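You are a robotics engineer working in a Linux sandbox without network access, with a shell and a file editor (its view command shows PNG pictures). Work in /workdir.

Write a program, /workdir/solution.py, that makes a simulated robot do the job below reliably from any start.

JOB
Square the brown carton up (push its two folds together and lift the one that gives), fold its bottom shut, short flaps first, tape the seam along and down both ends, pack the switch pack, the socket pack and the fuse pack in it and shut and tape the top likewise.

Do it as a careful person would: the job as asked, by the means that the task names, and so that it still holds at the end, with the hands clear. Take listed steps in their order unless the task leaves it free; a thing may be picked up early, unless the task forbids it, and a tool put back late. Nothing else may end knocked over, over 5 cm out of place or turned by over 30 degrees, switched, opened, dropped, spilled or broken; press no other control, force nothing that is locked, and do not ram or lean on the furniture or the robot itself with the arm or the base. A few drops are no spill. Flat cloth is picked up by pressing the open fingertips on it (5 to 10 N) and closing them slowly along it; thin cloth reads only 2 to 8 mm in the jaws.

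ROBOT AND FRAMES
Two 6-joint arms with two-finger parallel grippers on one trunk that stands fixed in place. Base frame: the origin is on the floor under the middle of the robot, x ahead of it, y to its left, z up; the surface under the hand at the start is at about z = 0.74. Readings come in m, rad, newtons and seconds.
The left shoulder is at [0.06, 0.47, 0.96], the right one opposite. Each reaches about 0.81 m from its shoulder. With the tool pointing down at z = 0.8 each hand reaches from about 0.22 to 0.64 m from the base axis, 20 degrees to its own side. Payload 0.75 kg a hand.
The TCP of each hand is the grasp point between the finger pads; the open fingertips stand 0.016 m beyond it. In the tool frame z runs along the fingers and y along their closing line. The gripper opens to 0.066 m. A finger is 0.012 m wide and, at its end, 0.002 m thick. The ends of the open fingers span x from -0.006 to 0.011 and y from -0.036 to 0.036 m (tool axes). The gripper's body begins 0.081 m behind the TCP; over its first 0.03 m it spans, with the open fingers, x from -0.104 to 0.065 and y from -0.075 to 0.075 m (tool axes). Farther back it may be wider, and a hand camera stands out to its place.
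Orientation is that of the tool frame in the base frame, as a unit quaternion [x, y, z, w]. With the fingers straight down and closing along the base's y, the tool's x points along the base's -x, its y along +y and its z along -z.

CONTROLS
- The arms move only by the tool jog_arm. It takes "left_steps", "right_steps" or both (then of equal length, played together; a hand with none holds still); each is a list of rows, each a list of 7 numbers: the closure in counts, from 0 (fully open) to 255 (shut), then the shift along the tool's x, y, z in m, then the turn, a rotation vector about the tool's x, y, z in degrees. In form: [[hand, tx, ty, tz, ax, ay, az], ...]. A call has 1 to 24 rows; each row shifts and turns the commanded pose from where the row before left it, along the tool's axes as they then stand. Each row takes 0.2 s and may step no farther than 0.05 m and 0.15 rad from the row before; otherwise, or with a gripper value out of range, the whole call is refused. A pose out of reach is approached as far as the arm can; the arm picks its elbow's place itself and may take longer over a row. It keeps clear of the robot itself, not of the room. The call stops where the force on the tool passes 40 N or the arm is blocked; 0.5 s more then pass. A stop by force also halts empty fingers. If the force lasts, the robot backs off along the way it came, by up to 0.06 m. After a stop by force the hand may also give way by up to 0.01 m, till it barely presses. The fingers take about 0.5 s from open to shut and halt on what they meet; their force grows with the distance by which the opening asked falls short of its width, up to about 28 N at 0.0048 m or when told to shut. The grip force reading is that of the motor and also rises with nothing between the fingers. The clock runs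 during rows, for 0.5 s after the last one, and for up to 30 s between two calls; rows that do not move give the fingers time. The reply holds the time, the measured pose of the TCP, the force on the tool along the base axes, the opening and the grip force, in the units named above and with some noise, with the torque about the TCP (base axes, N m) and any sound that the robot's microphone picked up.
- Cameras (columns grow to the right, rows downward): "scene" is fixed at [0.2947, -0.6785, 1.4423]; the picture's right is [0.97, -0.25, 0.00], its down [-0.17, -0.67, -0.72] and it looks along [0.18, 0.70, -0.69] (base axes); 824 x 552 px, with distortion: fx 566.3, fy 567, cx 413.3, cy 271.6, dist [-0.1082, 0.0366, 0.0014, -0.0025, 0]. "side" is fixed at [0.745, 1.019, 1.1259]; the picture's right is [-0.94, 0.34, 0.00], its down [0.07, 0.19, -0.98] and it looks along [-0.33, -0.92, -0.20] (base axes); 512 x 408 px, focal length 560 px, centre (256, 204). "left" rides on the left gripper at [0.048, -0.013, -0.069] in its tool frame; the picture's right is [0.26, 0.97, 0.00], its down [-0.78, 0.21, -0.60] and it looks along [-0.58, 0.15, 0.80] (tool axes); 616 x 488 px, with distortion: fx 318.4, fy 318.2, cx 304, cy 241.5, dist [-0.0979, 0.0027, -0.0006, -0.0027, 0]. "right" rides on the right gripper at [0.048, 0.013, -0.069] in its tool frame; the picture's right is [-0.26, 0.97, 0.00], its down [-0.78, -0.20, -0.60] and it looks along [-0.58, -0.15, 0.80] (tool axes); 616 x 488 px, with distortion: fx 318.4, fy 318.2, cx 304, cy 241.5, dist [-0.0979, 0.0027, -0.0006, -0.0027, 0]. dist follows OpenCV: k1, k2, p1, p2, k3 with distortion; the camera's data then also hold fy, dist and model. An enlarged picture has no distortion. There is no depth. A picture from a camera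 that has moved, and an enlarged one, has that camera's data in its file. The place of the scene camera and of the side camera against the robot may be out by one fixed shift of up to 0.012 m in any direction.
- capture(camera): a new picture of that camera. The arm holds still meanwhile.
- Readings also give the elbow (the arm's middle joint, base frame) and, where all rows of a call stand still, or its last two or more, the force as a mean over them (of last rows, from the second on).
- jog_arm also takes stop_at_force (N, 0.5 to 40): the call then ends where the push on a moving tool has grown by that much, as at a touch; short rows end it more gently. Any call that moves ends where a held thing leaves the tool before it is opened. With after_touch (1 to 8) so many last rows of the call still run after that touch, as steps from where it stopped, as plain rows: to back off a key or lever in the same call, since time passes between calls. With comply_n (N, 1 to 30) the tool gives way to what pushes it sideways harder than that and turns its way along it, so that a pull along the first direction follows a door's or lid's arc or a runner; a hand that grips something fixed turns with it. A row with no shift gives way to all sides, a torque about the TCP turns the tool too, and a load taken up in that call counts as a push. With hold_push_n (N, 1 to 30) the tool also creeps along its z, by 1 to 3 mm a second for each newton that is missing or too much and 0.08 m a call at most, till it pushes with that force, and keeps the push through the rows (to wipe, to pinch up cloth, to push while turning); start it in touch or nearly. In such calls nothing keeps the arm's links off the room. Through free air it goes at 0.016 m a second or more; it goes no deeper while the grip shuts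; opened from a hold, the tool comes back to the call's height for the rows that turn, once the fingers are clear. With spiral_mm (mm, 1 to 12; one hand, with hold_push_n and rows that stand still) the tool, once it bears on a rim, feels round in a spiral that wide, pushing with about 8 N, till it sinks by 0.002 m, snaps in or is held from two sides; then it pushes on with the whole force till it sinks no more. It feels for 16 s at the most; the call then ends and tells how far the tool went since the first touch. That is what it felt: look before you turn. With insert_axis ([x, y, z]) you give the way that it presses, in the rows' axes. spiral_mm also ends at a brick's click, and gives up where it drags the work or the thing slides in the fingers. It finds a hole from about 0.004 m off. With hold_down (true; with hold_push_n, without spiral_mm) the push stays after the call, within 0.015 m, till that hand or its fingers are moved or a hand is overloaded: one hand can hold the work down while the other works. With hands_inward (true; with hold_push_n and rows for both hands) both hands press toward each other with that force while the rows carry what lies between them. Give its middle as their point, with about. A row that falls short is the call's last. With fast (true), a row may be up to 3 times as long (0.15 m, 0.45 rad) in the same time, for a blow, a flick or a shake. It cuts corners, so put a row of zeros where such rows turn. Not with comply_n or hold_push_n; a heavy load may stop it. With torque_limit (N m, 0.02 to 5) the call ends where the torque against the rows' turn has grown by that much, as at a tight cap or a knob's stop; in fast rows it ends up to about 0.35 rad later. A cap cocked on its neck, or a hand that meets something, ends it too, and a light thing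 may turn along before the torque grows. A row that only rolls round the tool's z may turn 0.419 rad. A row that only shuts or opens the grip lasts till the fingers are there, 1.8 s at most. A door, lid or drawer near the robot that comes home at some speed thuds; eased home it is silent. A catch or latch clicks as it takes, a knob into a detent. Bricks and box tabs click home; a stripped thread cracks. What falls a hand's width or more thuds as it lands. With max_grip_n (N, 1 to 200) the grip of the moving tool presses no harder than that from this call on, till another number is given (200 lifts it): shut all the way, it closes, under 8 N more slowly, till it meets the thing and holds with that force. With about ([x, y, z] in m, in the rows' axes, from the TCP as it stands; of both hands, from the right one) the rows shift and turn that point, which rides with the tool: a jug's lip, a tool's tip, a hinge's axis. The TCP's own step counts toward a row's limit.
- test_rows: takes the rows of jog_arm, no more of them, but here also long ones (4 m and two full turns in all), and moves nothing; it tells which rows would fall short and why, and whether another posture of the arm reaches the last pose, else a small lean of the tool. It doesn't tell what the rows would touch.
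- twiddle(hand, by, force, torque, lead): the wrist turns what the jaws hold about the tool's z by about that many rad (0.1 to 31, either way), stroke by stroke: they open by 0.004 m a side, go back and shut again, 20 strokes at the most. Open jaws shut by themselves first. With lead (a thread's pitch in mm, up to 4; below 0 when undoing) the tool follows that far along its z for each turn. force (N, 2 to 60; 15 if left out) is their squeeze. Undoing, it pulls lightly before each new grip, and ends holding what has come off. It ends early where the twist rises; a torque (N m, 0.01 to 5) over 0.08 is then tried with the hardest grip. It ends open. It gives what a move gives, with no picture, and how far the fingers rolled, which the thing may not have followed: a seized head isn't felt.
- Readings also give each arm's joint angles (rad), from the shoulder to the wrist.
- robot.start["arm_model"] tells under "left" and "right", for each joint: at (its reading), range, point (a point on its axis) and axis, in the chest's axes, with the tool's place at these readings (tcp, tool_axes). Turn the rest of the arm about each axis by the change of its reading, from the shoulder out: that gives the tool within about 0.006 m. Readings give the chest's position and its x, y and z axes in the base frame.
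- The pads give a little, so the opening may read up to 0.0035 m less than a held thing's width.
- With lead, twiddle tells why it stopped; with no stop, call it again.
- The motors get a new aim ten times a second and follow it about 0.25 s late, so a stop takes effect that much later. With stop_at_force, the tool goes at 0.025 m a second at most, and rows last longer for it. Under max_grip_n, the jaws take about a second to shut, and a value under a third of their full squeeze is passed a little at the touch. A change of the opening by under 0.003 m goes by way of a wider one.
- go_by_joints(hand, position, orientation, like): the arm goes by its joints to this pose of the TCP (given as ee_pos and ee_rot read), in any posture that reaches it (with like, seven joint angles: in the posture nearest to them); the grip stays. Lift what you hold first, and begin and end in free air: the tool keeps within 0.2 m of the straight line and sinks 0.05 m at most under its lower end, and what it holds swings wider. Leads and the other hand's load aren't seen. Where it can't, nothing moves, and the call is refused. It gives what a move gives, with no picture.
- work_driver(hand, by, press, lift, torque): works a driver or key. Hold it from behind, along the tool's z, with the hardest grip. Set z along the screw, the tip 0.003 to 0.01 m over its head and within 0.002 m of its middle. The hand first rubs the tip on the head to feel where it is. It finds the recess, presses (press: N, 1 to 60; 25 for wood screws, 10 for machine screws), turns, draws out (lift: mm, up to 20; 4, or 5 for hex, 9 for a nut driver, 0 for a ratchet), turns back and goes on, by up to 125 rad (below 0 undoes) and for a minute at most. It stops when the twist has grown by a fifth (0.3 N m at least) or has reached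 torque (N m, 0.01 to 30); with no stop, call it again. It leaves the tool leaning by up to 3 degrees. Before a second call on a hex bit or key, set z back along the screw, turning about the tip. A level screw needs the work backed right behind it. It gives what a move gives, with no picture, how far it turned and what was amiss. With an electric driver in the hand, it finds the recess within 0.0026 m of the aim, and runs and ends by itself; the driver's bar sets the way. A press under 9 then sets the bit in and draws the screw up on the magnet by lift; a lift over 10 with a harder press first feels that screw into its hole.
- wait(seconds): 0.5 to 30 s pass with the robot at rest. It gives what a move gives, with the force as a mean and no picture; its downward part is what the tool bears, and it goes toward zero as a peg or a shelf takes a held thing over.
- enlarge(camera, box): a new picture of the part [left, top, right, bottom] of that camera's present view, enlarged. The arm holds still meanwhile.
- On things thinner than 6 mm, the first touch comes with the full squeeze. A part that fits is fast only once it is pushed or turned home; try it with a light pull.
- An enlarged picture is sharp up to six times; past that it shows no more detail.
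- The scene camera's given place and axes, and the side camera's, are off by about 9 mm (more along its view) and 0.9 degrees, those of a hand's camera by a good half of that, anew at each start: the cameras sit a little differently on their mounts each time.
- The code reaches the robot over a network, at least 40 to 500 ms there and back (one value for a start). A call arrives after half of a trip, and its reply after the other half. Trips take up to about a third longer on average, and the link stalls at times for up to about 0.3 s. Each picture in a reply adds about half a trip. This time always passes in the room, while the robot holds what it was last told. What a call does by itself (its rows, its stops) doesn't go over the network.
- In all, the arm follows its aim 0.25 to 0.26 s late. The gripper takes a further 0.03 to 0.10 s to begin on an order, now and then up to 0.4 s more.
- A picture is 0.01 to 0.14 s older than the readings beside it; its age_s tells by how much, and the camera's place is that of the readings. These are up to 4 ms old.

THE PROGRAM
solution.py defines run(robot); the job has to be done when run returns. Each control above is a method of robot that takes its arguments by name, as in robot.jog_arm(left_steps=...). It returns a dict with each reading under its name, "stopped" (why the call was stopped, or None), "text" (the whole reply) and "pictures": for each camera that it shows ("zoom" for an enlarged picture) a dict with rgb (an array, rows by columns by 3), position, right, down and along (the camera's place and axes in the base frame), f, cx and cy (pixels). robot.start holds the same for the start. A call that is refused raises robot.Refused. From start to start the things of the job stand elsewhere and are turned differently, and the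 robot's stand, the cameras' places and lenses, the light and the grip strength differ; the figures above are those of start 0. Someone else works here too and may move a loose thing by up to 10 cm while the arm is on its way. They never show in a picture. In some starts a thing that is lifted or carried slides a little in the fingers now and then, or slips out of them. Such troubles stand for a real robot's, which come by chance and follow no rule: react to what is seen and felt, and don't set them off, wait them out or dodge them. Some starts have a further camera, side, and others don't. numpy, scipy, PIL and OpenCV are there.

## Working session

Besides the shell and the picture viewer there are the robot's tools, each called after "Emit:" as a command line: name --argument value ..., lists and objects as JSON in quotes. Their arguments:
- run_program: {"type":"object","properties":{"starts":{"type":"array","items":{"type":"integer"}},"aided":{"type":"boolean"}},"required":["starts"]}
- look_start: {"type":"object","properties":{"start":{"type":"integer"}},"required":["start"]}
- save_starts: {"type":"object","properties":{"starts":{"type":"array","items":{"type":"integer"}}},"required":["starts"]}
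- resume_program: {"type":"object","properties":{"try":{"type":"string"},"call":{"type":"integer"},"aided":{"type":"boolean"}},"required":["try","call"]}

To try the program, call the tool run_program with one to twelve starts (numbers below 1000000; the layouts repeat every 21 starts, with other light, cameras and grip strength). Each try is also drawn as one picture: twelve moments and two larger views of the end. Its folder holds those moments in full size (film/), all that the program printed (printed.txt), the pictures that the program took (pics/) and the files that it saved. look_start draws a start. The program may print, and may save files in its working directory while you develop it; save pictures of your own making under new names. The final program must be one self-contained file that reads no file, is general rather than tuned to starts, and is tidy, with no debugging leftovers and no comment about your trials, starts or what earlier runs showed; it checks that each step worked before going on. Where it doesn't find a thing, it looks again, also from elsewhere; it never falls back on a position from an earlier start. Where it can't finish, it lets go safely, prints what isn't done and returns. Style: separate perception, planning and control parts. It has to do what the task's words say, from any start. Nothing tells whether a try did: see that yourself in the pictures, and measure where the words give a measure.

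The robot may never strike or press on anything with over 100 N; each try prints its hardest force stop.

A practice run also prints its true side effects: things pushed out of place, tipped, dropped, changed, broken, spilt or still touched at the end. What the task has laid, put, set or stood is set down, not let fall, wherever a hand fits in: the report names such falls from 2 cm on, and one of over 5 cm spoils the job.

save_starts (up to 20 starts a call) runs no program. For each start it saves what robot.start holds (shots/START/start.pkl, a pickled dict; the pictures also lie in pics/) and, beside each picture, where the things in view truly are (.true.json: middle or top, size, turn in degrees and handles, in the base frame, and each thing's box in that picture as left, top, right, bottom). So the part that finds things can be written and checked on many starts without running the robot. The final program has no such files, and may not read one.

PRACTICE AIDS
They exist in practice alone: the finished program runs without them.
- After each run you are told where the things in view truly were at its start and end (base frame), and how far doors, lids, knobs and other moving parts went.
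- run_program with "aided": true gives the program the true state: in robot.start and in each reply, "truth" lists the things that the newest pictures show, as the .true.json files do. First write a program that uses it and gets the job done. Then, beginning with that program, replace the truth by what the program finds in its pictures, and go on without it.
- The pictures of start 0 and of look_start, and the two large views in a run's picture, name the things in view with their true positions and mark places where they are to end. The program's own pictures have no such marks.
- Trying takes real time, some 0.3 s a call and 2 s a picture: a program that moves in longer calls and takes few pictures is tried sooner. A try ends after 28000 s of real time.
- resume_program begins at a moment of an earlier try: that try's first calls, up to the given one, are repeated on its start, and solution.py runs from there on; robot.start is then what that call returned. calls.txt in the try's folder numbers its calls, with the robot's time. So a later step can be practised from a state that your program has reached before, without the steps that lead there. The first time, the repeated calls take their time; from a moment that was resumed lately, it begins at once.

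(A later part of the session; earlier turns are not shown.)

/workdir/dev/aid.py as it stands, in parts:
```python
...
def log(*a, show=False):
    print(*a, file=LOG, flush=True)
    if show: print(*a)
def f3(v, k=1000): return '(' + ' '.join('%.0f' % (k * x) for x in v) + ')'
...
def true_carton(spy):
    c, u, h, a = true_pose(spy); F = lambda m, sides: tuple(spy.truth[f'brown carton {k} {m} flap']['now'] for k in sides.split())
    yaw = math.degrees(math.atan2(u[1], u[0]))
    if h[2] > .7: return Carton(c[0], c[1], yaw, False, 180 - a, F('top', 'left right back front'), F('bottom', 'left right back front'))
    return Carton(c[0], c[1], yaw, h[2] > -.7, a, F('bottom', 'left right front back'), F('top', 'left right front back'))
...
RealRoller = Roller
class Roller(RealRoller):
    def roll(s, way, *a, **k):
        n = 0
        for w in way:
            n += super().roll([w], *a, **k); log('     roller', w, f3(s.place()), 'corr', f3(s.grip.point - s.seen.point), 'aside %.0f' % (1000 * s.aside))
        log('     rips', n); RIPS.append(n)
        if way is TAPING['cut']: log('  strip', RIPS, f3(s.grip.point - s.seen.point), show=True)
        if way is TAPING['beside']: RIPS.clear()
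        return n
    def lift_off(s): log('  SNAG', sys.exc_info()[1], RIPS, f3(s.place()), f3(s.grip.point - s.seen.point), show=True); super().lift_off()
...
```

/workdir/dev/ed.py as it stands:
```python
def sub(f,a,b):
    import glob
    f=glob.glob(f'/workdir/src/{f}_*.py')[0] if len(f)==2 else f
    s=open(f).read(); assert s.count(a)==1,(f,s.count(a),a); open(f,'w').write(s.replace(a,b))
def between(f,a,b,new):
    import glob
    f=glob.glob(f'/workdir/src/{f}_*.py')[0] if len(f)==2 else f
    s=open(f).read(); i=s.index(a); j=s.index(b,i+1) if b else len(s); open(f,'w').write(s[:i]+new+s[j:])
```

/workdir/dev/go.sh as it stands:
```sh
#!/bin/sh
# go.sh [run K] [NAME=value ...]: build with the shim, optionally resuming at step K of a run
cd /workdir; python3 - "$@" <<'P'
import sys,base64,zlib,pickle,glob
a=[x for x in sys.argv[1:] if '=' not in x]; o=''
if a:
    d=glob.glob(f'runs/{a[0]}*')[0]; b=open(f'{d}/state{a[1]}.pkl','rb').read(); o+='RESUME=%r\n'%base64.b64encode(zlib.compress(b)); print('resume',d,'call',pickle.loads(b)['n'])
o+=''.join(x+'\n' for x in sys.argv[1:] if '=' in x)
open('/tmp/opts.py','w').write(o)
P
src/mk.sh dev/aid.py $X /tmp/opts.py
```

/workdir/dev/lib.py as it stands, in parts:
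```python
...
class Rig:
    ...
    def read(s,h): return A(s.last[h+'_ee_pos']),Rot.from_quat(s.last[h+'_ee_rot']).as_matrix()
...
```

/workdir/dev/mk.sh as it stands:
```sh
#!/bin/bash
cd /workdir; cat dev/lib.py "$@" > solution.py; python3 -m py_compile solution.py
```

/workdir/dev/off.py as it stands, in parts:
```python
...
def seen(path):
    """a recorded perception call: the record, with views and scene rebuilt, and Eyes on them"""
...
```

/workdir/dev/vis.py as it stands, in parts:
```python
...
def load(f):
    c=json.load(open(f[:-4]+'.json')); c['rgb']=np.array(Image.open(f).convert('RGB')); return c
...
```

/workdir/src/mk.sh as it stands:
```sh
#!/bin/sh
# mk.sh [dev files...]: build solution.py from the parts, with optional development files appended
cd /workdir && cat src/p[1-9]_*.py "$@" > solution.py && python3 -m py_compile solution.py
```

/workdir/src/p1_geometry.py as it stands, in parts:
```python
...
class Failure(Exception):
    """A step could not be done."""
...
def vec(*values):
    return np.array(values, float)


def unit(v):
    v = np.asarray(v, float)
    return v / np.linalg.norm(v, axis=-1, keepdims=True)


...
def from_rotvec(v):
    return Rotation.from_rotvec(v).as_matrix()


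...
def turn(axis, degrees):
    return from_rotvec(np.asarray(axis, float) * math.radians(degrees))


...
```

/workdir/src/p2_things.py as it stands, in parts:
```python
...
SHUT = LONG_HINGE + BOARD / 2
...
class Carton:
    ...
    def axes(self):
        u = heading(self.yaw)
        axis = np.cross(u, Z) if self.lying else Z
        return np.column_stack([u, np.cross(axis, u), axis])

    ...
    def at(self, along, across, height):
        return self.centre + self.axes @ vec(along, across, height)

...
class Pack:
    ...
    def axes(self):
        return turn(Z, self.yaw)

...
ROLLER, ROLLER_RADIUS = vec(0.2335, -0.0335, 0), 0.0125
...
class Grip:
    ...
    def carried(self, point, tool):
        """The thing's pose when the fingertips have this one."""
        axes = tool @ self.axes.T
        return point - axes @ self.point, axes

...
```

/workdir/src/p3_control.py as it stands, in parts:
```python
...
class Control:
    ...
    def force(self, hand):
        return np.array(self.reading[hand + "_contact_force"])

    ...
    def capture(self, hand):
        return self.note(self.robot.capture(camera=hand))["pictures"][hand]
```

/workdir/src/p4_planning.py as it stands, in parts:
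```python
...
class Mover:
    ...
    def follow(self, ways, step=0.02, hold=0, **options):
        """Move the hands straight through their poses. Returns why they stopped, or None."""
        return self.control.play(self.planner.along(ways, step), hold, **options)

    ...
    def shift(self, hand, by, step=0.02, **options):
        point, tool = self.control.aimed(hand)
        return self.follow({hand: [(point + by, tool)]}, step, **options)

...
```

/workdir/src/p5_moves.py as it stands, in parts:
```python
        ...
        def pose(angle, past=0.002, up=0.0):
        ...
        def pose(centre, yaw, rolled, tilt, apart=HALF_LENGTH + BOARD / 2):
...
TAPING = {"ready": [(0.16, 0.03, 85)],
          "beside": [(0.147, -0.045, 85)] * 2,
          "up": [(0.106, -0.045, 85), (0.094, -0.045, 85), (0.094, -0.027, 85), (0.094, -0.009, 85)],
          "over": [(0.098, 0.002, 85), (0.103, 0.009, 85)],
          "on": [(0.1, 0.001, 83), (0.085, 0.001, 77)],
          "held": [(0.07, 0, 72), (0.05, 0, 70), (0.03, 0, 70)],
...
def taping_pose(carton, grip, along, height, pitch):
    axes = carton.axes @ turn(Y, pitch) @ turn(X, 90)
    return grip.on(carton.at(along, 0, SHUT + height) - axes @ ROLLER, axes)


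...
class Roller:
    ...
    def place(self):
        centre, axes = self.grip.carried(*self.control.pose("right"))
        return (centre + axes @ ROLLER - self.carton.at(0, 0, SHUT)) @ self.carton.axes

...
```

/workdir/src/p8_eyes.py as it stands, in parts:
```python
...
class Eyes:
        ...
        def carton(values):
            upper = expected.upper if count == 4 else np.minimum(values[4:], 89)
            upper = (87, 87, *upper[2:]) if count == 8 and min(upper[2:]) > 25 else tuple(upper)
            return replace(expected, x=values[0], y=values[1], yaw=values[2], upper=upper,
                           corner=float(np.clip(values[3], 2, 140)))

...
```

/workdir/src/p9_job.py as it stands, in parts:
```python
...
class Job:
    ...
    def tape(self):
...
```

```bash
cd /workdir && cat > /tmp/e.py <<'E'
exec(open('dev/ed.py').read())
sub('dev/aid.py','''class Roller(RealRoller):
''','''class Roller(RealRoller):
    def truly(s):
        spy = s.control.robot
        if not spy.truth: return ''
        t = spy.truth['red tape gun']; h = np.array(t['handles'][0]); d = unit(np.array(t['centre']) - h); A = s.seen.carried(*s.control.pose('right'))[1]
        A = turn(Z, -spy.job.eyes.shift[2]) @ A; A = from_rotvec(np.cross(unit(A @ vec(.0933, .0173, 0)), d)) @ A; k = true_carton(spy); B = k.axes.T @ A
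        return 'true%s%s p%.0f axle%s' % ('' if t['n'] == spy.n else '?', f3((h + A @ ROLLER - k.at(0, 0, SHUT)) @ k.axes), np.degrees(np.arctan2(-B[2, 0], B[0, 0])), f3(B[::2, 2], 57))
''')
sub('dev/aid.py',"log('     roller', w, f3(s.place()), 'corr'","log('     roller', w, f3(s.place()), s.truly(), 'corr'")
E
python3 /tmp/e.py; cat > dev/x2.py <<'E'
def EXPERIMENT(job, spy):
    control, mover = job.control, job.mover
    def strip(r):
        def go(a, h, side, p=78, step=.004, show=True):
            n = len(control.sounds); point, tool = taping_pose(r.carton, r.grip, a, h, p)
            mover.follow({'right': [(point + side * r.carton.axes[:, 1], tool)]}, step)
            log(f3((a, side, h)), f3(r.place()), r.truly(), f3(control.force('right') @ r.carton.axes, 1), *control.sounds[n:], show=show)
            return 'rip' in control.sounds[n:]
        def fly(a, side):
            go(r.place()[0], .04, r.place()[1], step=.01, show=False); go(a, .04, side, step=.01, show=False); go(a, .02, side, show=False)
        # lateral +
        fly(.103, .02)
        for k, side in enumerate(np.arange(.02, -.01, -.003)):
            if go(.103 - .008 * (k % 2), -.002, side): break
        # pressure
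        fly(.086, 0)
        for k, h in enumerate(np.arange(.012, -.01, -.002)):
            if go(.088 - .008 * (k % 2), h, 0): break
        # lateral -
        fly(.068, -.02)
        for k, side in enumerate(np.arange(-.02, .01, .003)):
            if go(.069 - .008 * (k % 2), -.002, side): break
        # skip a cell and roll back
        fly(.026, 0); go(.026, -.002, 0); go(.018, -.002, 0); go(.035, -.002, 0); go(.055, -.002, 0); go(.075, -.002, 0); go(.05, -.002, 0); go(.025, -.002, 0)
        fly(.06, 0); spy.capture(camera='scene')
        raise Failure('end')
    job.run_strip = strip; job.let_go_of_carton = lambda: None
    job.tape()
E
X=dev/x2.py dev/go.sh 068 11
```

```text
resume runs/068_start16 call 478
```

Emit:
resume_program --try "068_start16" --call 478 --aided true

```text
start 16: the program ran to its end; ended at 1298 s after 54 calls; force stops 0; side effects: pk carton back top is still touched; pk carton front top is still touched; pk gun is still touched; pk gun does not stay where it was left; picture: runs/069_start16/film.png
truly, at the start (base frame, m): brown carton middle [0.307, -0.133, 0.742], turned -85.0 degrees; switch pack middle [0.241, 0.068, 0.757], turned 128.0 degrees; brown carton inside top [0.262, -0.137, 0.818], turned -85.0 degrees; socket pack middle [0.392, 0.076, 0.759], turned -18.0 degrees; fuse pack middle [0.602, -0.17, 0.757], turned 92.0 degrees; brown carton back top flap middle [0.408, -0.275, 0.751], turned to 0.0 degrees (shut 90.0, open 0.0); brown carton right top flap middle [0.408, -0.31, 0.744], turned to -0.0 degrees (shut 90.0, open 0.0); brown carton left top flap middle [0.388, -0.091, 0.748], turned to 0.0 degrees (shut 90.0, open 0.0); brown carton left wall middle [0.303, -0.098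, 0.748], turned to 2.0 degrees (shut 90.0, open 0.0); brown carton back wall middle [0.32, -0.283, 0.751], turned to 178.0 degrees (shut 90.0, open 0.0); brown carton right wall middle [0.323, -0.318, 0.744], turned to 2.0 degrees (shut 90.0, open 0.0); red tape gun middle [0.443, -0.465, 0.769], turned 16.0 degrees; brown carton front top flap middle [0.395, -0.125, 0.742], turned to 0.0 degrees (shut 90.0, open 0.0); brown carton left bottom flap middle [0.219, -0.106, 0.748], turned to 0.0 degrees (shut 90.0, open 0.0); brown carton back bottom flap middle [0.231, -0.291, 0.751], turned to 0.0 degrees (shut 90.0, open 0.0); brown carton right bottom flap middle [0.238, -0.325, 0.744], turned to -0.0 degrees (shut 90.0, open 0.0)
truly, at the end (base frame, m): brown carton middle [0.423, -0.035, 0.792], turned -47.0 degrees; socket pack middle [0.396, -0.121, 0.8], turned -46.0 degrees; fuse pack middle [0.328, -0.046, 0.764], turned -47.0 degrees; brown carton left top flap middle [0.319, -0.033, 0.839], turned to 90.0 degrees (shut 90.0, open 0.0); brown carton left wall middle [0.292, -0.006, 0.792], turned to 87.8 degrees (shut 90.0, open 0.0); red tape gun middle [0.424, -0.146, 1.019], turned -46.0 degrees; brown carton front top flap middle [0.394, -0.06, 0.843], turned to 90.3 degrees (shut 90.0, open 0.0); brown carton back top flap middle [0.341, -0.117, 0.843], turned to 90.3 degrees (shut 90.0, open 0.0); brown carton back wall middle [0.313, -0.143, 0.792], turned to 92.2 degrees (shut 90.0, open 0.0); brown carton front bottom flap middle [0.395, -0.06, 0.742], turned to 90.0 degrees (shut 90.0, open 0.0); brown carton right top flap middle [0.417, -0.144, 0.839], turned to 90.0 degrees (shut 90.0, open 0.0); brown carton right bottom flap middle [0.417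, -0.144, 0.745], turned to 89.7 degrees (shut 90.0, open 0.0); brown carton right wall middle [0.444, -0.171, 0.792], turned to 87.8 degrees (shut 90.0, open 0.0); carton leaflet middle [0.774, -0.155, 0.873], turned -90.0 degrees
truly, parts that move: brown carton back top flap turns from 90 (shut) to 0 (open) degrees: 0 at the start, -16.9 to 90.3 on the way, 90.3 at the end; brown carton right top flap turns from 90 (shut) to 0 (open) degrees: -0 at the start, -59.9 to 104.3 on the way, 90 at the end; brown carton left top flap turns from 90 (shut) to 0 (open) degrees: 0 at the start, -60.2 to 97.1 on the way, 90 at the end; brown carton left wall turns from 90 (shut) to 0 (open) degrees: 2 at the start, 2 to 87.8 on the way, 87.8 at the end; brown carton back wall turns from 90 (shut) to 0 (open) degrees: 178 at the start, 92.2 to 178 on the way, 92.2 at the end; brown carton right wall turns from 90 (shut) to 0 (open) degrees: 2 at the start, 2 to 87.8 on the way, 87.8 at the end; brown carton front top flap turns from 90 (shut) to 0 (open) degrees: 0 at the start, -15.1 to 90.3 on the way, 90.3 at the end; brown carton left bottom flap turns from 90 (shut) to 0 (open) degrees: 0 at the start, 0 to 89.7 on the way, 89.7 at the end
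== 11 tape the top @479 1s (368 -89 792) y-47 h90 u-0 c92 (89 89 52 53)
(103 20 -2) (103 29 5) true(99 30 12) p79 axle(0 -2) (-1 3 7)
(95 17 -2) (97 25 5) true(93 24 12) p79 axle(0 -1) (0 10 0)
(103 14 -2) (98 21 5) true(95 21 13) p79 axle(0 -1) (-2 9 2)
(95 11 -2) (97 18 5) true(93 19 12) p79 axle(0 -2) (0 6 0)
(103 8 -2) (100 15 5) true(96 15 13) p79 axle(0 -1) (-3 9 0)
(95 5 -2) (97 13 5) true(94 12 12) p78 axle(0 -1) (0 10 2) rip
(88 0 12) (87 3 11) true(82 3 19) p79 axle(-0 -1) (-0 0 1)
(80 0 10) (80 1 8) true(77 1 15) p79 axle(-0 -0) (2 -1 -3)
(88 0 8) (87 1 7) true(83 -0 14) p79 axle(-0 0) (-2 9 -3)
(80 0 6) (79 2 5) true(76 1 13) p79 axle(-0 -0) (2 0 -0)
(88 0 4) (86 5 5) true(82 4 13) p79 axle(0 -0) (-3 9 -2) rip
(69 -20 -2) (69 -11 5) true(66 -10 12) p79 axle(0 -2) (-1 -0 5) rip
(26 0 -2) (23 7 5) true(19 7 12) p79 axle(0 -1) (-2 1 5) rip
(18 0 -2) (18 7 5) true(15 6 12) p79 axle(-0 -1) (5 -7 -1)
(35 0 -2) (30 7 5) true(27 7 13) p79 axle(0 -1) (-5 8 0)
(55 0 -2) (49 7 5) true(44 7 13) p80 axle(0 -1) (-4 7 1) rip
(75 0 -2) (70 8 5) true(67 7 13) p79 axle(0 -1) (-4 8 0) rip
(50 0 -2) (51 9 5) true(47 8 12) p79 axle(0 -1) (4 -7 -2) rip
(25 0 -2) (26 9 5) true(24 8 12) p78 axle(0 -1) (5 -7 -1) rip
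TROUBLE Failure('end') [('EXPERIMENT', 2676), ('tape', 2341), ('lay_tape', 2413), ('strip', 2674)]
end @532 (368 -89 792) y-47 h90 u-0 c92 (90 90 90 90)
```

```bash
cd /workdir && cat > dev/x3.py <<'E'
TAPING["up"] = [(0.106, -0.045, 85), (0.094, -0.045, 85)] + [(0.094, h / 1000, 85) for h in range(-39, -8, 6)]
TAPING["down"] = [(-0.112, -0.009, 36), (-0.103, -0.009, 36)] + [(-0.103, h / 1000, 35) for h in range(-17, -48, -6)]
E
X=dev/x3.py dev/go.sh 068 11; cat > dev/rl.sh <<'E'
#!/bin/sh
# roller log of a run
awk '/ jog_ /{h=""; if (match($0,/heard:.*/)) h=substr($0,RSTART+6); f=""; if (match($0,/R[0-9]+\([^)]*\) F\([^)]*\)/)) {f=substr($0,RSTART,RLENGTH); sub(/.* F/,"F",f)}; n=$1} /roller/{sub(/ *roller /,""); print n,$0,f,h} /see held|strip |SNAG/{print}' /workdir/runs/$1*/log.txt | grep -v "jog_\|go_b" | sed 's/, / /g; s/aside /a/'
E
chmod +x dev/rl.sh
```

```text
resume runs/068_start16 call 478
```

Emit:
resume_program --try "068_start16" --call 478 --aided true

```text
start 16: the program ran to its end; ended at 1539 s after 148 calls; force stops 0; side effects: none; picture: runs/070_start16/film.png
truly, at the start (base frame, m): brown carton middle [0.307, -0.133, 0.742], turned -85.0 degrees; switch pack middle [0.241, 0.068, 0.757], turned 128.0 degrees; brown carton inside top [0.262, -0.137, 0.818], turned -85.0 degrees; socket pack middle [0.392, 0.076, 0.759], turned -18.0 degrees; fuse pack middle [0.602, -0.17, 0.757], turned 92.0 degrees; brown carton back top flap middle [0.408, -0.275, 0.751], turned to 0.0 degrees (shut 90.0, open 0.0); brown carton right top flap middle [0.408, -0.31, 0.744], turned to -0.0 degrees (shut 90.0, open 0.0); brown carton left top flap middle [0.388, -0.091, 0.748], turned to 0.0 degrees (shut 90.0, open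 0.0); brown carton left wall middle [0.303, -0.098, 0.748], turned to 2.0 degrees (shut 90.0, open 0.0); brown carton back wall middle [0.32, -0.283, 0.751], turned to 178.0 degrees (shut 90.0, open 0.0); brown carton right wall middle [0.323, -0.318, 0.744], turned to 2.0 degrees (shut 90.0, open 0.0); red tape gun middle [0.443, -0.465, 0.769], turned 16.0 degrees; brown carton front top flap middle [0.395, -0.125, 0.742], turned to 0.0 degrees (shut 90.0, open 0.0); brown carton left bottom flap middle [0.219, -0.106, 0.748], turned to 0.0 degrees (shut 90.0, open 0.0); brown carton back bottom flap middle [0.231, -0.291, 0.751], turned to 0.0 degrees (shut 90.0, open 0.0); brown carton right bottom flap middle [0.238, -0.325, 0.744], turned to -0.0 degrees (shut 90.0, open 0.0)
truly, at the end (base frame, m): brown carton middle [0.421, -0.033, 0.792], turned -47.0 degrees; brown carton right top flap middle [0.416, -0.142, 0.839], turned to 89.9 degrees (shut 90.0, open 0.0); red tape gun middle [0.465, -0.464, 0.769], turned 5.0 degrees; brown carton right wall middle [0.443, -0.169, 0.792], turned to 87.8 degrees (shut 90.0, open 0.0); brown carton back top flap middle [0.34, -0.115, 0.843], turned to 90.1 degrees (shut 90.0, open 0.0)
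truly, parts that move: brown carton back top flap turns from 90 (shut) to 0 (open) degrees: 0 at the start, 0 to 90.3 on the way, 90.1 at the end; brown carton right top flap turns from 90 (shut) to 0 (open) degrees: -0 at the start, -0 to 90 on the way, 89.9 at the end; brown carton left top flap turns from 90 (shut) to 0 (open) degrees: 0 at the start, 0 to 90 on the way, 89.9 at the end; brown carton left wall turns from 90 (shut) to 0 (open) degrees: 2 at the start, 2 to 87.8 on the way, 87.8 at the end; brown carton back wall turns from 90 (shut) to 0 (open) degrees: 178 at the start, 92.2 to 178 on the way, 92.2 at the end; brown carton right wall turns from 90 (shut) to 0 (open) degrees: 2 at the start, 2 to 87.8 on the way, 87.8 at the end; brown carton front top flap turns from 90 (shut) to 0 (open) degrees: 0 at the start, 0 to 90.3 on the way, 90.2 at the end; brown carton left bottom flap turns from 90 (shut) to 0 (open) degrees: 0 at the start, 0 to 0 on the way, 0 at the end
== 11 tape the top @479 0s (368 -89 792) y-47 h90 u-0 c92 (89 89 52 53)
487 ['take_gun:2375', 'tape'] STOP stopped in row 8 (right hand): the held thing left the tool; the commanded pose is now the measured one
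500 ['take_gun:2375', 'tape'] STOP stopped in row 10 (right hand): the held thing left the tool; the commanded pose is now the measured one
  strip [3, 1, 0, 2, 5, 0, 3, 0] (17 -2 0)
  SNAG the roller does not get round the corner [3, 1, 1, 3, 7, 0] (-125 -1 2) (-5 -25 -0)
TROUBLE Failure('the tape does not run over the whole seam') [('tape', 2351)]
end @624 (367 -87 792) y-47 h90 u0 c92 (90 90 90 90)
```

```bash
cd /workdir; dev/rl.sh 070
```

```text
519 see held n2 q[0.72] 0s (-0 -2 -0)(-1 2 1)
524 (0.147 -0.045 85) (147 2 -45) true(141 6 -43) p87 axle(-0 -1) corr (0 0 0) a-1 F(0 -0 0) 
525 (0.147 -0.045 85) (147 1 -46) true(140 2 -44) p87 axle(-0 -0) corr (0 0 0) a-2 F(8 6 -5) 
526 (0.106 -0.045 85) (126 -1 -46) true(126 1 -45) p84 axle(-1 -1) corr (-0 -0 0) a-1 F(11 5 -4)  rip
527 (0.094 -0.045 85) (126 -1 -46) true(126 2 -46) p81 axle(-1 -1) corr (-1 -6 0) a-0 F(13 2 -4) 
528 (0.094 -0.039 85) (126 -1 -42) true(125 6 -42) p80 axle(-0 -1) corr (-1 -11 0) a0 F(6 -4 -11) 
529 (0.094 -0.033 85) (126 -1 -36) true(125 8 -37) p79 axle(-0 -2) corr (-2 -14 0) a0 F(8 -4 -11)  rip
530 (0.094 -0.027 85) (126 1 -30) true(124 9 -31) p79 axle(-0 -2) corr (-2 -14 0) a0 F(7 -4 -11) 
531 (0.094 -0.021 85) (126 -0 -24) true(125 10 -25) p79 axle(-0 -3) corr (-2 -15 0) a0 F(7 -4 -11) 
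532 (0.094 -0.015 85) (126 -0 -18) true(125 10 -19) p79 axle(-0 -3) corr (-2 -15 0) a0 F(8 -3 -11)  rip
533 (0.094 -0.009 85) (126 1 -11) true(126 9 -12) p78 axle(0 -2) corr (-2 -15 0) a-0 F(6 -4 -10) 
534 (0.098 0.002 85) (122 3 5) true(122 12 5) p79 axle(-0 -3) corr (-2 -15 0) a-2 F(4 -1 -6)  rip
535 (0.103 0.009 85) (112 3 13) true(108 15 12) p81 axle(0 -4) corr (-2 -15 0) a-4 F(2 0 -7) 
536 (0.1 0.001 83) (102 9 13) true(87 24 13) p84 axle(1 -6) corr (-2 -15 0) a-9 F(3 0 8) 
537 (0.085 0.001 77) (91 4 15) true(75 17 14) p77 axle(2 -6) corr (-2 -15 0) a-12 F(2 -0 7) 
538 (0.07 0 72) (75 2 13) true(59 16 13) p72 axle(2 -6) corr (-6 -14 0) a-13 F(0 -3 4) 
539 (0.05 0 70) (56 -2 13) true(40 11 13) p70 axle(2 -5) corr (-6 -14 -0) a-12 F(-1 -6 2)  snap rip
540 (0.03 0 70) (37 -2 13) true(22 12 13) p69 axle(2 -5) corr (-7 -14 -0) a-11 F(-1 -7 1)  rip
543 (0 0 65) (6 -1 12) true(-9 12 13) p65 axle(2 -5) corr (-8 -13 -0) a-10 F(-1 -8 3)  rip rip
544 (-0.03 -0.001 60) (-22 1 13) true(-37 15 13) p60 axle(3 -5) corr (-9 -12 -0) a-11 F(1 -8 3) 
545 (-0.06 -0.002 52) (-52 -1 12) true(-66 14 13) p51 axle(3 -4) corr (-11 -11 -0) a-10 F(1 -9 2)  rip
546 (-0.09 -0.002 45) (-82 -2 13) true(-95 12 13) p44 axle(3 -4) corr (-12 -10 -0) a-9 F(2 -12 2)  rip rip
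547 (-0.107 -0.002 42) (-111 -8 12) true(-126 4 -1) p43 axle(3 -3) corr (-4 -18 -0) a-4 F(1 -13 -4) 
551 (-0.118 0 40) (-118 -3 1) true(-135 8 -13) p42 axle(3 -2) corr (-4 -18 -0) a-3 F(3 -18 -4) 
552 (-0.138 -0.008 37) (-140 -3 -8) true(-153 9 -22) p38 axle(3 -2) corr (-4 -18 -0) a-1 F(3 -20 -4) 
553 (-0.112 -0.009 36) (-126 -0 -15) true(-128 9 -31) p37 axle(3 -2) corr (6 -10 -0) a-1 F(-3 23 -6) 
554 (-0.103 -0.009 36) (-126 -4 -15) true(-128 8 -36) p41 axle(5 -3) corr (12 -6 0) a1 F(-6 21 -6)  rip
555 (-0.103 -0.017 35) (-126 -3 -22) true(-128 10 -45) p41 axle(5 -2) corr (14 -4 0) a3 F(-4 -1 -3)  rip
556 (-0.103 -0.023 35) (-126 -2 -26) true(-128 13 -49) p42 axle(5 -3) corr (14 -4 0) a5 F(-5 1 -0) 
557 (-0.103 -0.029 35) (-126 -1 -30) true(-127 13 -54) p42 axle(5 -3) corr (15 -4 0) a5 F(-4 1 0)  snap rip
558 (-0.103 -0.035 35) (-126 -0 -36) true(-128 14 -61) p42 axle(5 -3) corr (15 -3 0) a6 F(-6 4 -0) 
559 (-0.103 -0.041 35) (-126 -1 -42) true(-128 16 -68) p42 axle(5 -3) corr (16 -3 0) a6 F(-4 0 -1) 
560 (-0.103 -0.047 35) (-126 1 -51) true(-129 20 -78) p43 axle(7 -3) corr (17 -2 0) a5 F(-5 8 -2) 
561 (-0.128 -0.05 60) (-145 6 -47) true(-156 14 -70) p67 axle(3 -3) corr (17 -2 0) a2 F(-3 14 -1) 
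562 (-0.16 -0.04 62) (-160 3 -39) true(-164 12 -61) p66 axle(1 -2) corr (17 -2 0) a1 F(0 -14 -5) 
563 (-0.165 0.07 66) (-165 2 65) true(-170 13 42) p70 axle(1 -2) corr (17 -2 0) a-1 F(-1 3 -9)  snap
  strip [3 1 0 2 5 0 3 0] (17 -2 0)
572 see held n2 q[0.71] 0s (-8 3 -6)(0 4 -3)
578 (0.147 -0.045 85) (146 3 -45) true(145 7 -41) p84 axle(-1 -1) corr (0 0 0) a-2 F(0 -1 1) 
579 (0.147 -0.045 85) (147 -0 -48) true(147 3 -45) p84 axle(-1 -0) corr (0 0 0) a-2 F(8 8 -4) 
580 (0.106 -0.045 85) (126 -1 -48) true(124 2 -45) p82 axle(-1 -0) corr (-0 -4 0) a-1 F(11 4 -5) 
581 (0.094 -0.045 85) (126 -2 -48) true(125 3 -46) p78 axle(-1 -1) corr (-1 -12 0) a-0 F(8 -2 -6)  rip
582 (0.094 -0.039 85) (126 -1 -42) true(125 4 -39) p76 axle(-1 -1) corr (-2 -17 0) a-0 F(7 -4 -10) 
583 (0.094 -0.033 85) (126 -0 -35) true(125 7 -33) p75 axle(-0 -2) corr (-3 -21 0) a0 F(8 -4 -10)  rip
584 (0.094 -0.027 85) (126 1 -29) true(124 9 -27) p75 axle(-0 -2) corr (-3 -23 0) a-0 F(8 -4 -10) 
585 (0.094 -0.021 85) (126 0 -23) true(124 10 -21) p75 axle(-1 -2) corr (-3 -23 0) a-0 F(7 -3 -11) 
586 (0.094 -0.015 85) (126 1 -17) true(124 10 -15) p75 axle(-1 -2) corr (-3 -23 0) a-1 F(6 -3 -11)  rip
587 (0.094 -0.009 85) (126 -0 -11) true(123 9 -9) p75 axle(-1 -2) corr (-3 -23 0) a-1 F(6 -4 -11) 
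588 (0.098 0.002 85) (120 4 5) true(119 12 7) p75 axle(-0 -3) corr (-3 -23 0) a-3 F(4 -1 -7)  rip
589 (0.103 0.009 85) (107 2 11) true(93 11 13) p81 axle(-0 -3) corr (-3 -23 0) a-4 F(2 1 -8) 
590 (0.1 0.001 83) (104 8 12) true(88 16 13) p80 axle(0 -3) corr (-3 -23 0) a-9 F(3 1 6)  rip
591 (0.085 0.001 77) (90 2 14) true(74 8 13) p73 axle(0 -3) corr (-3 -23 0) a-11 F(1 -3 4) 
592 (0.07 0 72) (78 1 13) true(60 7 13) p68 axle(0 -3) corr (-5 -22 0) a-11 F(-0 -8 2)  rip
593 (0.05 0 70) (55 -2 12) true(38 4 12) p66 axle(0 -2) corr (-6 -22 0) a-10 F(-0 -7 0)  rip
594 (0.03 0 70) (37 -0 13) true(19 5 12) p66 axle(0 -2) corr (-6 -22 0) a-10 F(-1 -9 2)  rip
597 (0 0 65) (7 -0 13) true(-8 6 13) p61 axle(1 -2) corr (-7 -21 0) a-10 F(0 -8 2)  rip rip
598 (-0.03 -0.001 60) (-21 -1 12) true(-36 6 12) p55 axle(0 -2) corr (-9 -20 -0) a-10 F(-1 -10 2)  rip
599 (-0.06 -0.002 52) (-51 -0 12) true(-67 8 12) p48 axle(0 -3) corr (-10 -19 -0) a-10 F(1 -10 2)  rip rip
600 (-0.09 -0.002 45) (-83 -2 12) true(-99 5 11) p41 axle(0 -2) corr (-11 -18 -0) a-9 F(2 -14 0)  rip rip
601 (-0.107 -0.002 42) (-110 -9 13) true(-125 -1 -0) p39 axle(0 -1) corr (-5 -25 -0) a-3 F(2 -15 -4) 
605 (-0.118 0 40) (-119 -2 2) true(-135 3 -11) p38 axle(0 -1) corr (-5 -25 -0) a-2 F(3 -19 -6) 
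606 (-0.138 -0.008 37) (-125 -1 2) true(-141 3 -12) p37 axle(0 -1) corr (-5 -25 -0) a-1 F(0 2 -1) 
606   SNAG thedoes not get round the corner [3 1 1 3 7 0] (-125 -1 2) (-5 -25 -0) F(0 2 -1) 
  SNAG thedoes not get round the corner [3 1 1 3 7 0] (-125 -1 2) (-5 -25 -0)
```

```bash
cd /workdir && awk '$1>=480 && $1<=516' runs/070_start16/log.txt | grep -v "capt\|look:\|roller\|rips\|==" | cut -c1-150 | sed 's/ h90 u-*0//; s/jog_ //; s/| .*c92 ([^)]*)//' | head -50;  python3 - <<'E'
from PIL import Image; import glob,pickle,cv2,numpy as np
W=Image.new('RGB',(1232,976))
d=pickle.load(open('runs/068_start16/see541_carton.pkl','rb')); a=Image.fromarray(cv2.imdecode(d['views'][0][0],1)); W.paste(a.crop((150,130,304,252)).resize((616,488),Image.LANCZOS),(0,0))
d=pickle.load(open('runs/070_start16/see572_held.pkl','rb'))
for i,v in enumerate(d['views']): W.paste(Image.fromarray(cv2.imdecode(v[0],1)),(616*i,488))
d=pickle.load(open('runs/070_start16/see519_held.pkl','rb')); W.paste(Image.fromarray(cv2.imdecode(d['views'][0][0],1)),(616,0))
W.save('v/a.png')
for f in sorted(glob.glob('runs/070_start16/see*lying.pkl')):
    d=pickle.load(open(f,'rb')); t=d['truth']['red tape gun']; print(f[-16:],t['handles'],t['yaw'],t['tilt'],d['got'])
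E
```

```text
481 see lying n1 q[0.58] 1s err (-0 1) -0.2 
482 t1207 begin_alone:2001<take_gun R18(407 -488 860) F(1 -0 4) w66 
483 t1208 go_b begin_alone:2001<take_gun R0(410 -489 863) F(-0 -2 -5) w66 
484 t1209 take_gun:2364<tape R4(410 -489 791) F(-3 1 5) w66 
485 t1211 take_gun:2365<tape R4(410 -489 762) F(-3 -1 6) w66 
486 t1212 take_up:2285<take_gun R1(410 -489 761) F(-1 1 6) w22 
487 t1214 take_gun:2375<tape R10(416 -488 838) F(-0 2 2) w0 
487 ['take_gun:2375', 'tape'] STOP stopped in row 8 (right hand): the held thing left the tool; the commanded pose is now the measured one
488 t1216 release:2294<tape R1(418 -486 840) F(1 1 -4) w66 
492 see carton n2 q[0.81] 1s err (-0 0) 0.0 c-2 (-2 -2 -1 2) 
494 see lying n1 q[0.94] 1s err (0 1) 0.3 
495 t1233 begin_alone:2001<take_gun R23(409 -485 863) F(0 0 3) w66 
496 t1234 go_b begin_alone:2001<take_gun R0(406 -485 862) F(-0 -2 -5) w66 
497 t1235 take_gun:2364<tape R4(409 -486 791) F(-3 0 5) w66 
498 t1237 take_gun:2365<tape R4(408 -487 762) F(-2 2 5) w66 
499 t1238 take_up:2285<take_gun R1(409 -487 762) F(-2 1 6) w22 
500 t1241 take_gun:2375<tape R10(415 -482 879) F(1 2 3) w0 
500 ['take_gun:2375', 'tape'] STOP stopped in row 10 (right hand): the held thing left the tool; the commanded pose is now the measured one
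501 t1242 release:2294<tape R1(415 -483 879) F(1 -0 -2) w66 
505 see carton n2 q[0.81] 1s err (0 -0) -0.2 c-2 (-2 -2 -1 1) 
507 see lying n1 q[0.79] 1s err (-0 1) -0.5 
508 t1259 begin_alone:2001<take_gun R22(389 -508 860) F(1 1 0) w66 
509 t1260 go_b begin_alone:2001<take_gun R0(390 -509 863) F(0 -1 -5) w66 
510 t1261 take_gun:2364<tape R4(390 -508 792) F(-3 2 5) w66 
511 t1263 take_gun:2365<tape R4(390 -508 762) F(-3 2 5) w66 
512 t1264 take_up:2285<take_gun R1(391 -508 762) F(-2 2 4) w22 
513 t1267 take_gun:2375<tape R10(389 -507 882) F(0 -2 -8) w22 
514 t1273 begin_alone:2001<lay_tape R24(488 -339 1082) F(-8 -0 -7) w22 
515 t1277 begin_alone:2001<lay_tape R18(490 -220 1051) F(9 7 -3) w22 
see481_lying.pkl [[0.361, -0.492, 0.769]] 6.0 0 ('Gun', np.float64(0.3512961864145594), np.float64(-0.4933150030597699), np.float64(4.96457888650128))
see494_lying.pkl [[0.359, -0.49, 0.769]] 6.0 0 ('Gun', np.float64(0.34969395583610724), np.float64(-0.49129490417087274), np.float64(5.499534228860565))
see507_lying.pkl [[0.342, -0.515, 0.769]] 10.0 0 ('Gun', np.float64(0.33191607776727844), np.float64(-0.5161472231109053), np.float64(8.657291986355158))
see624_lying.pkl [[0.374, -0.49, 0.769]] 5.0 0 ('Gun', np.float64(0.3641078673857831), np.float64(-0.49193924043329945), np.float64(4.272027634062582))
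```

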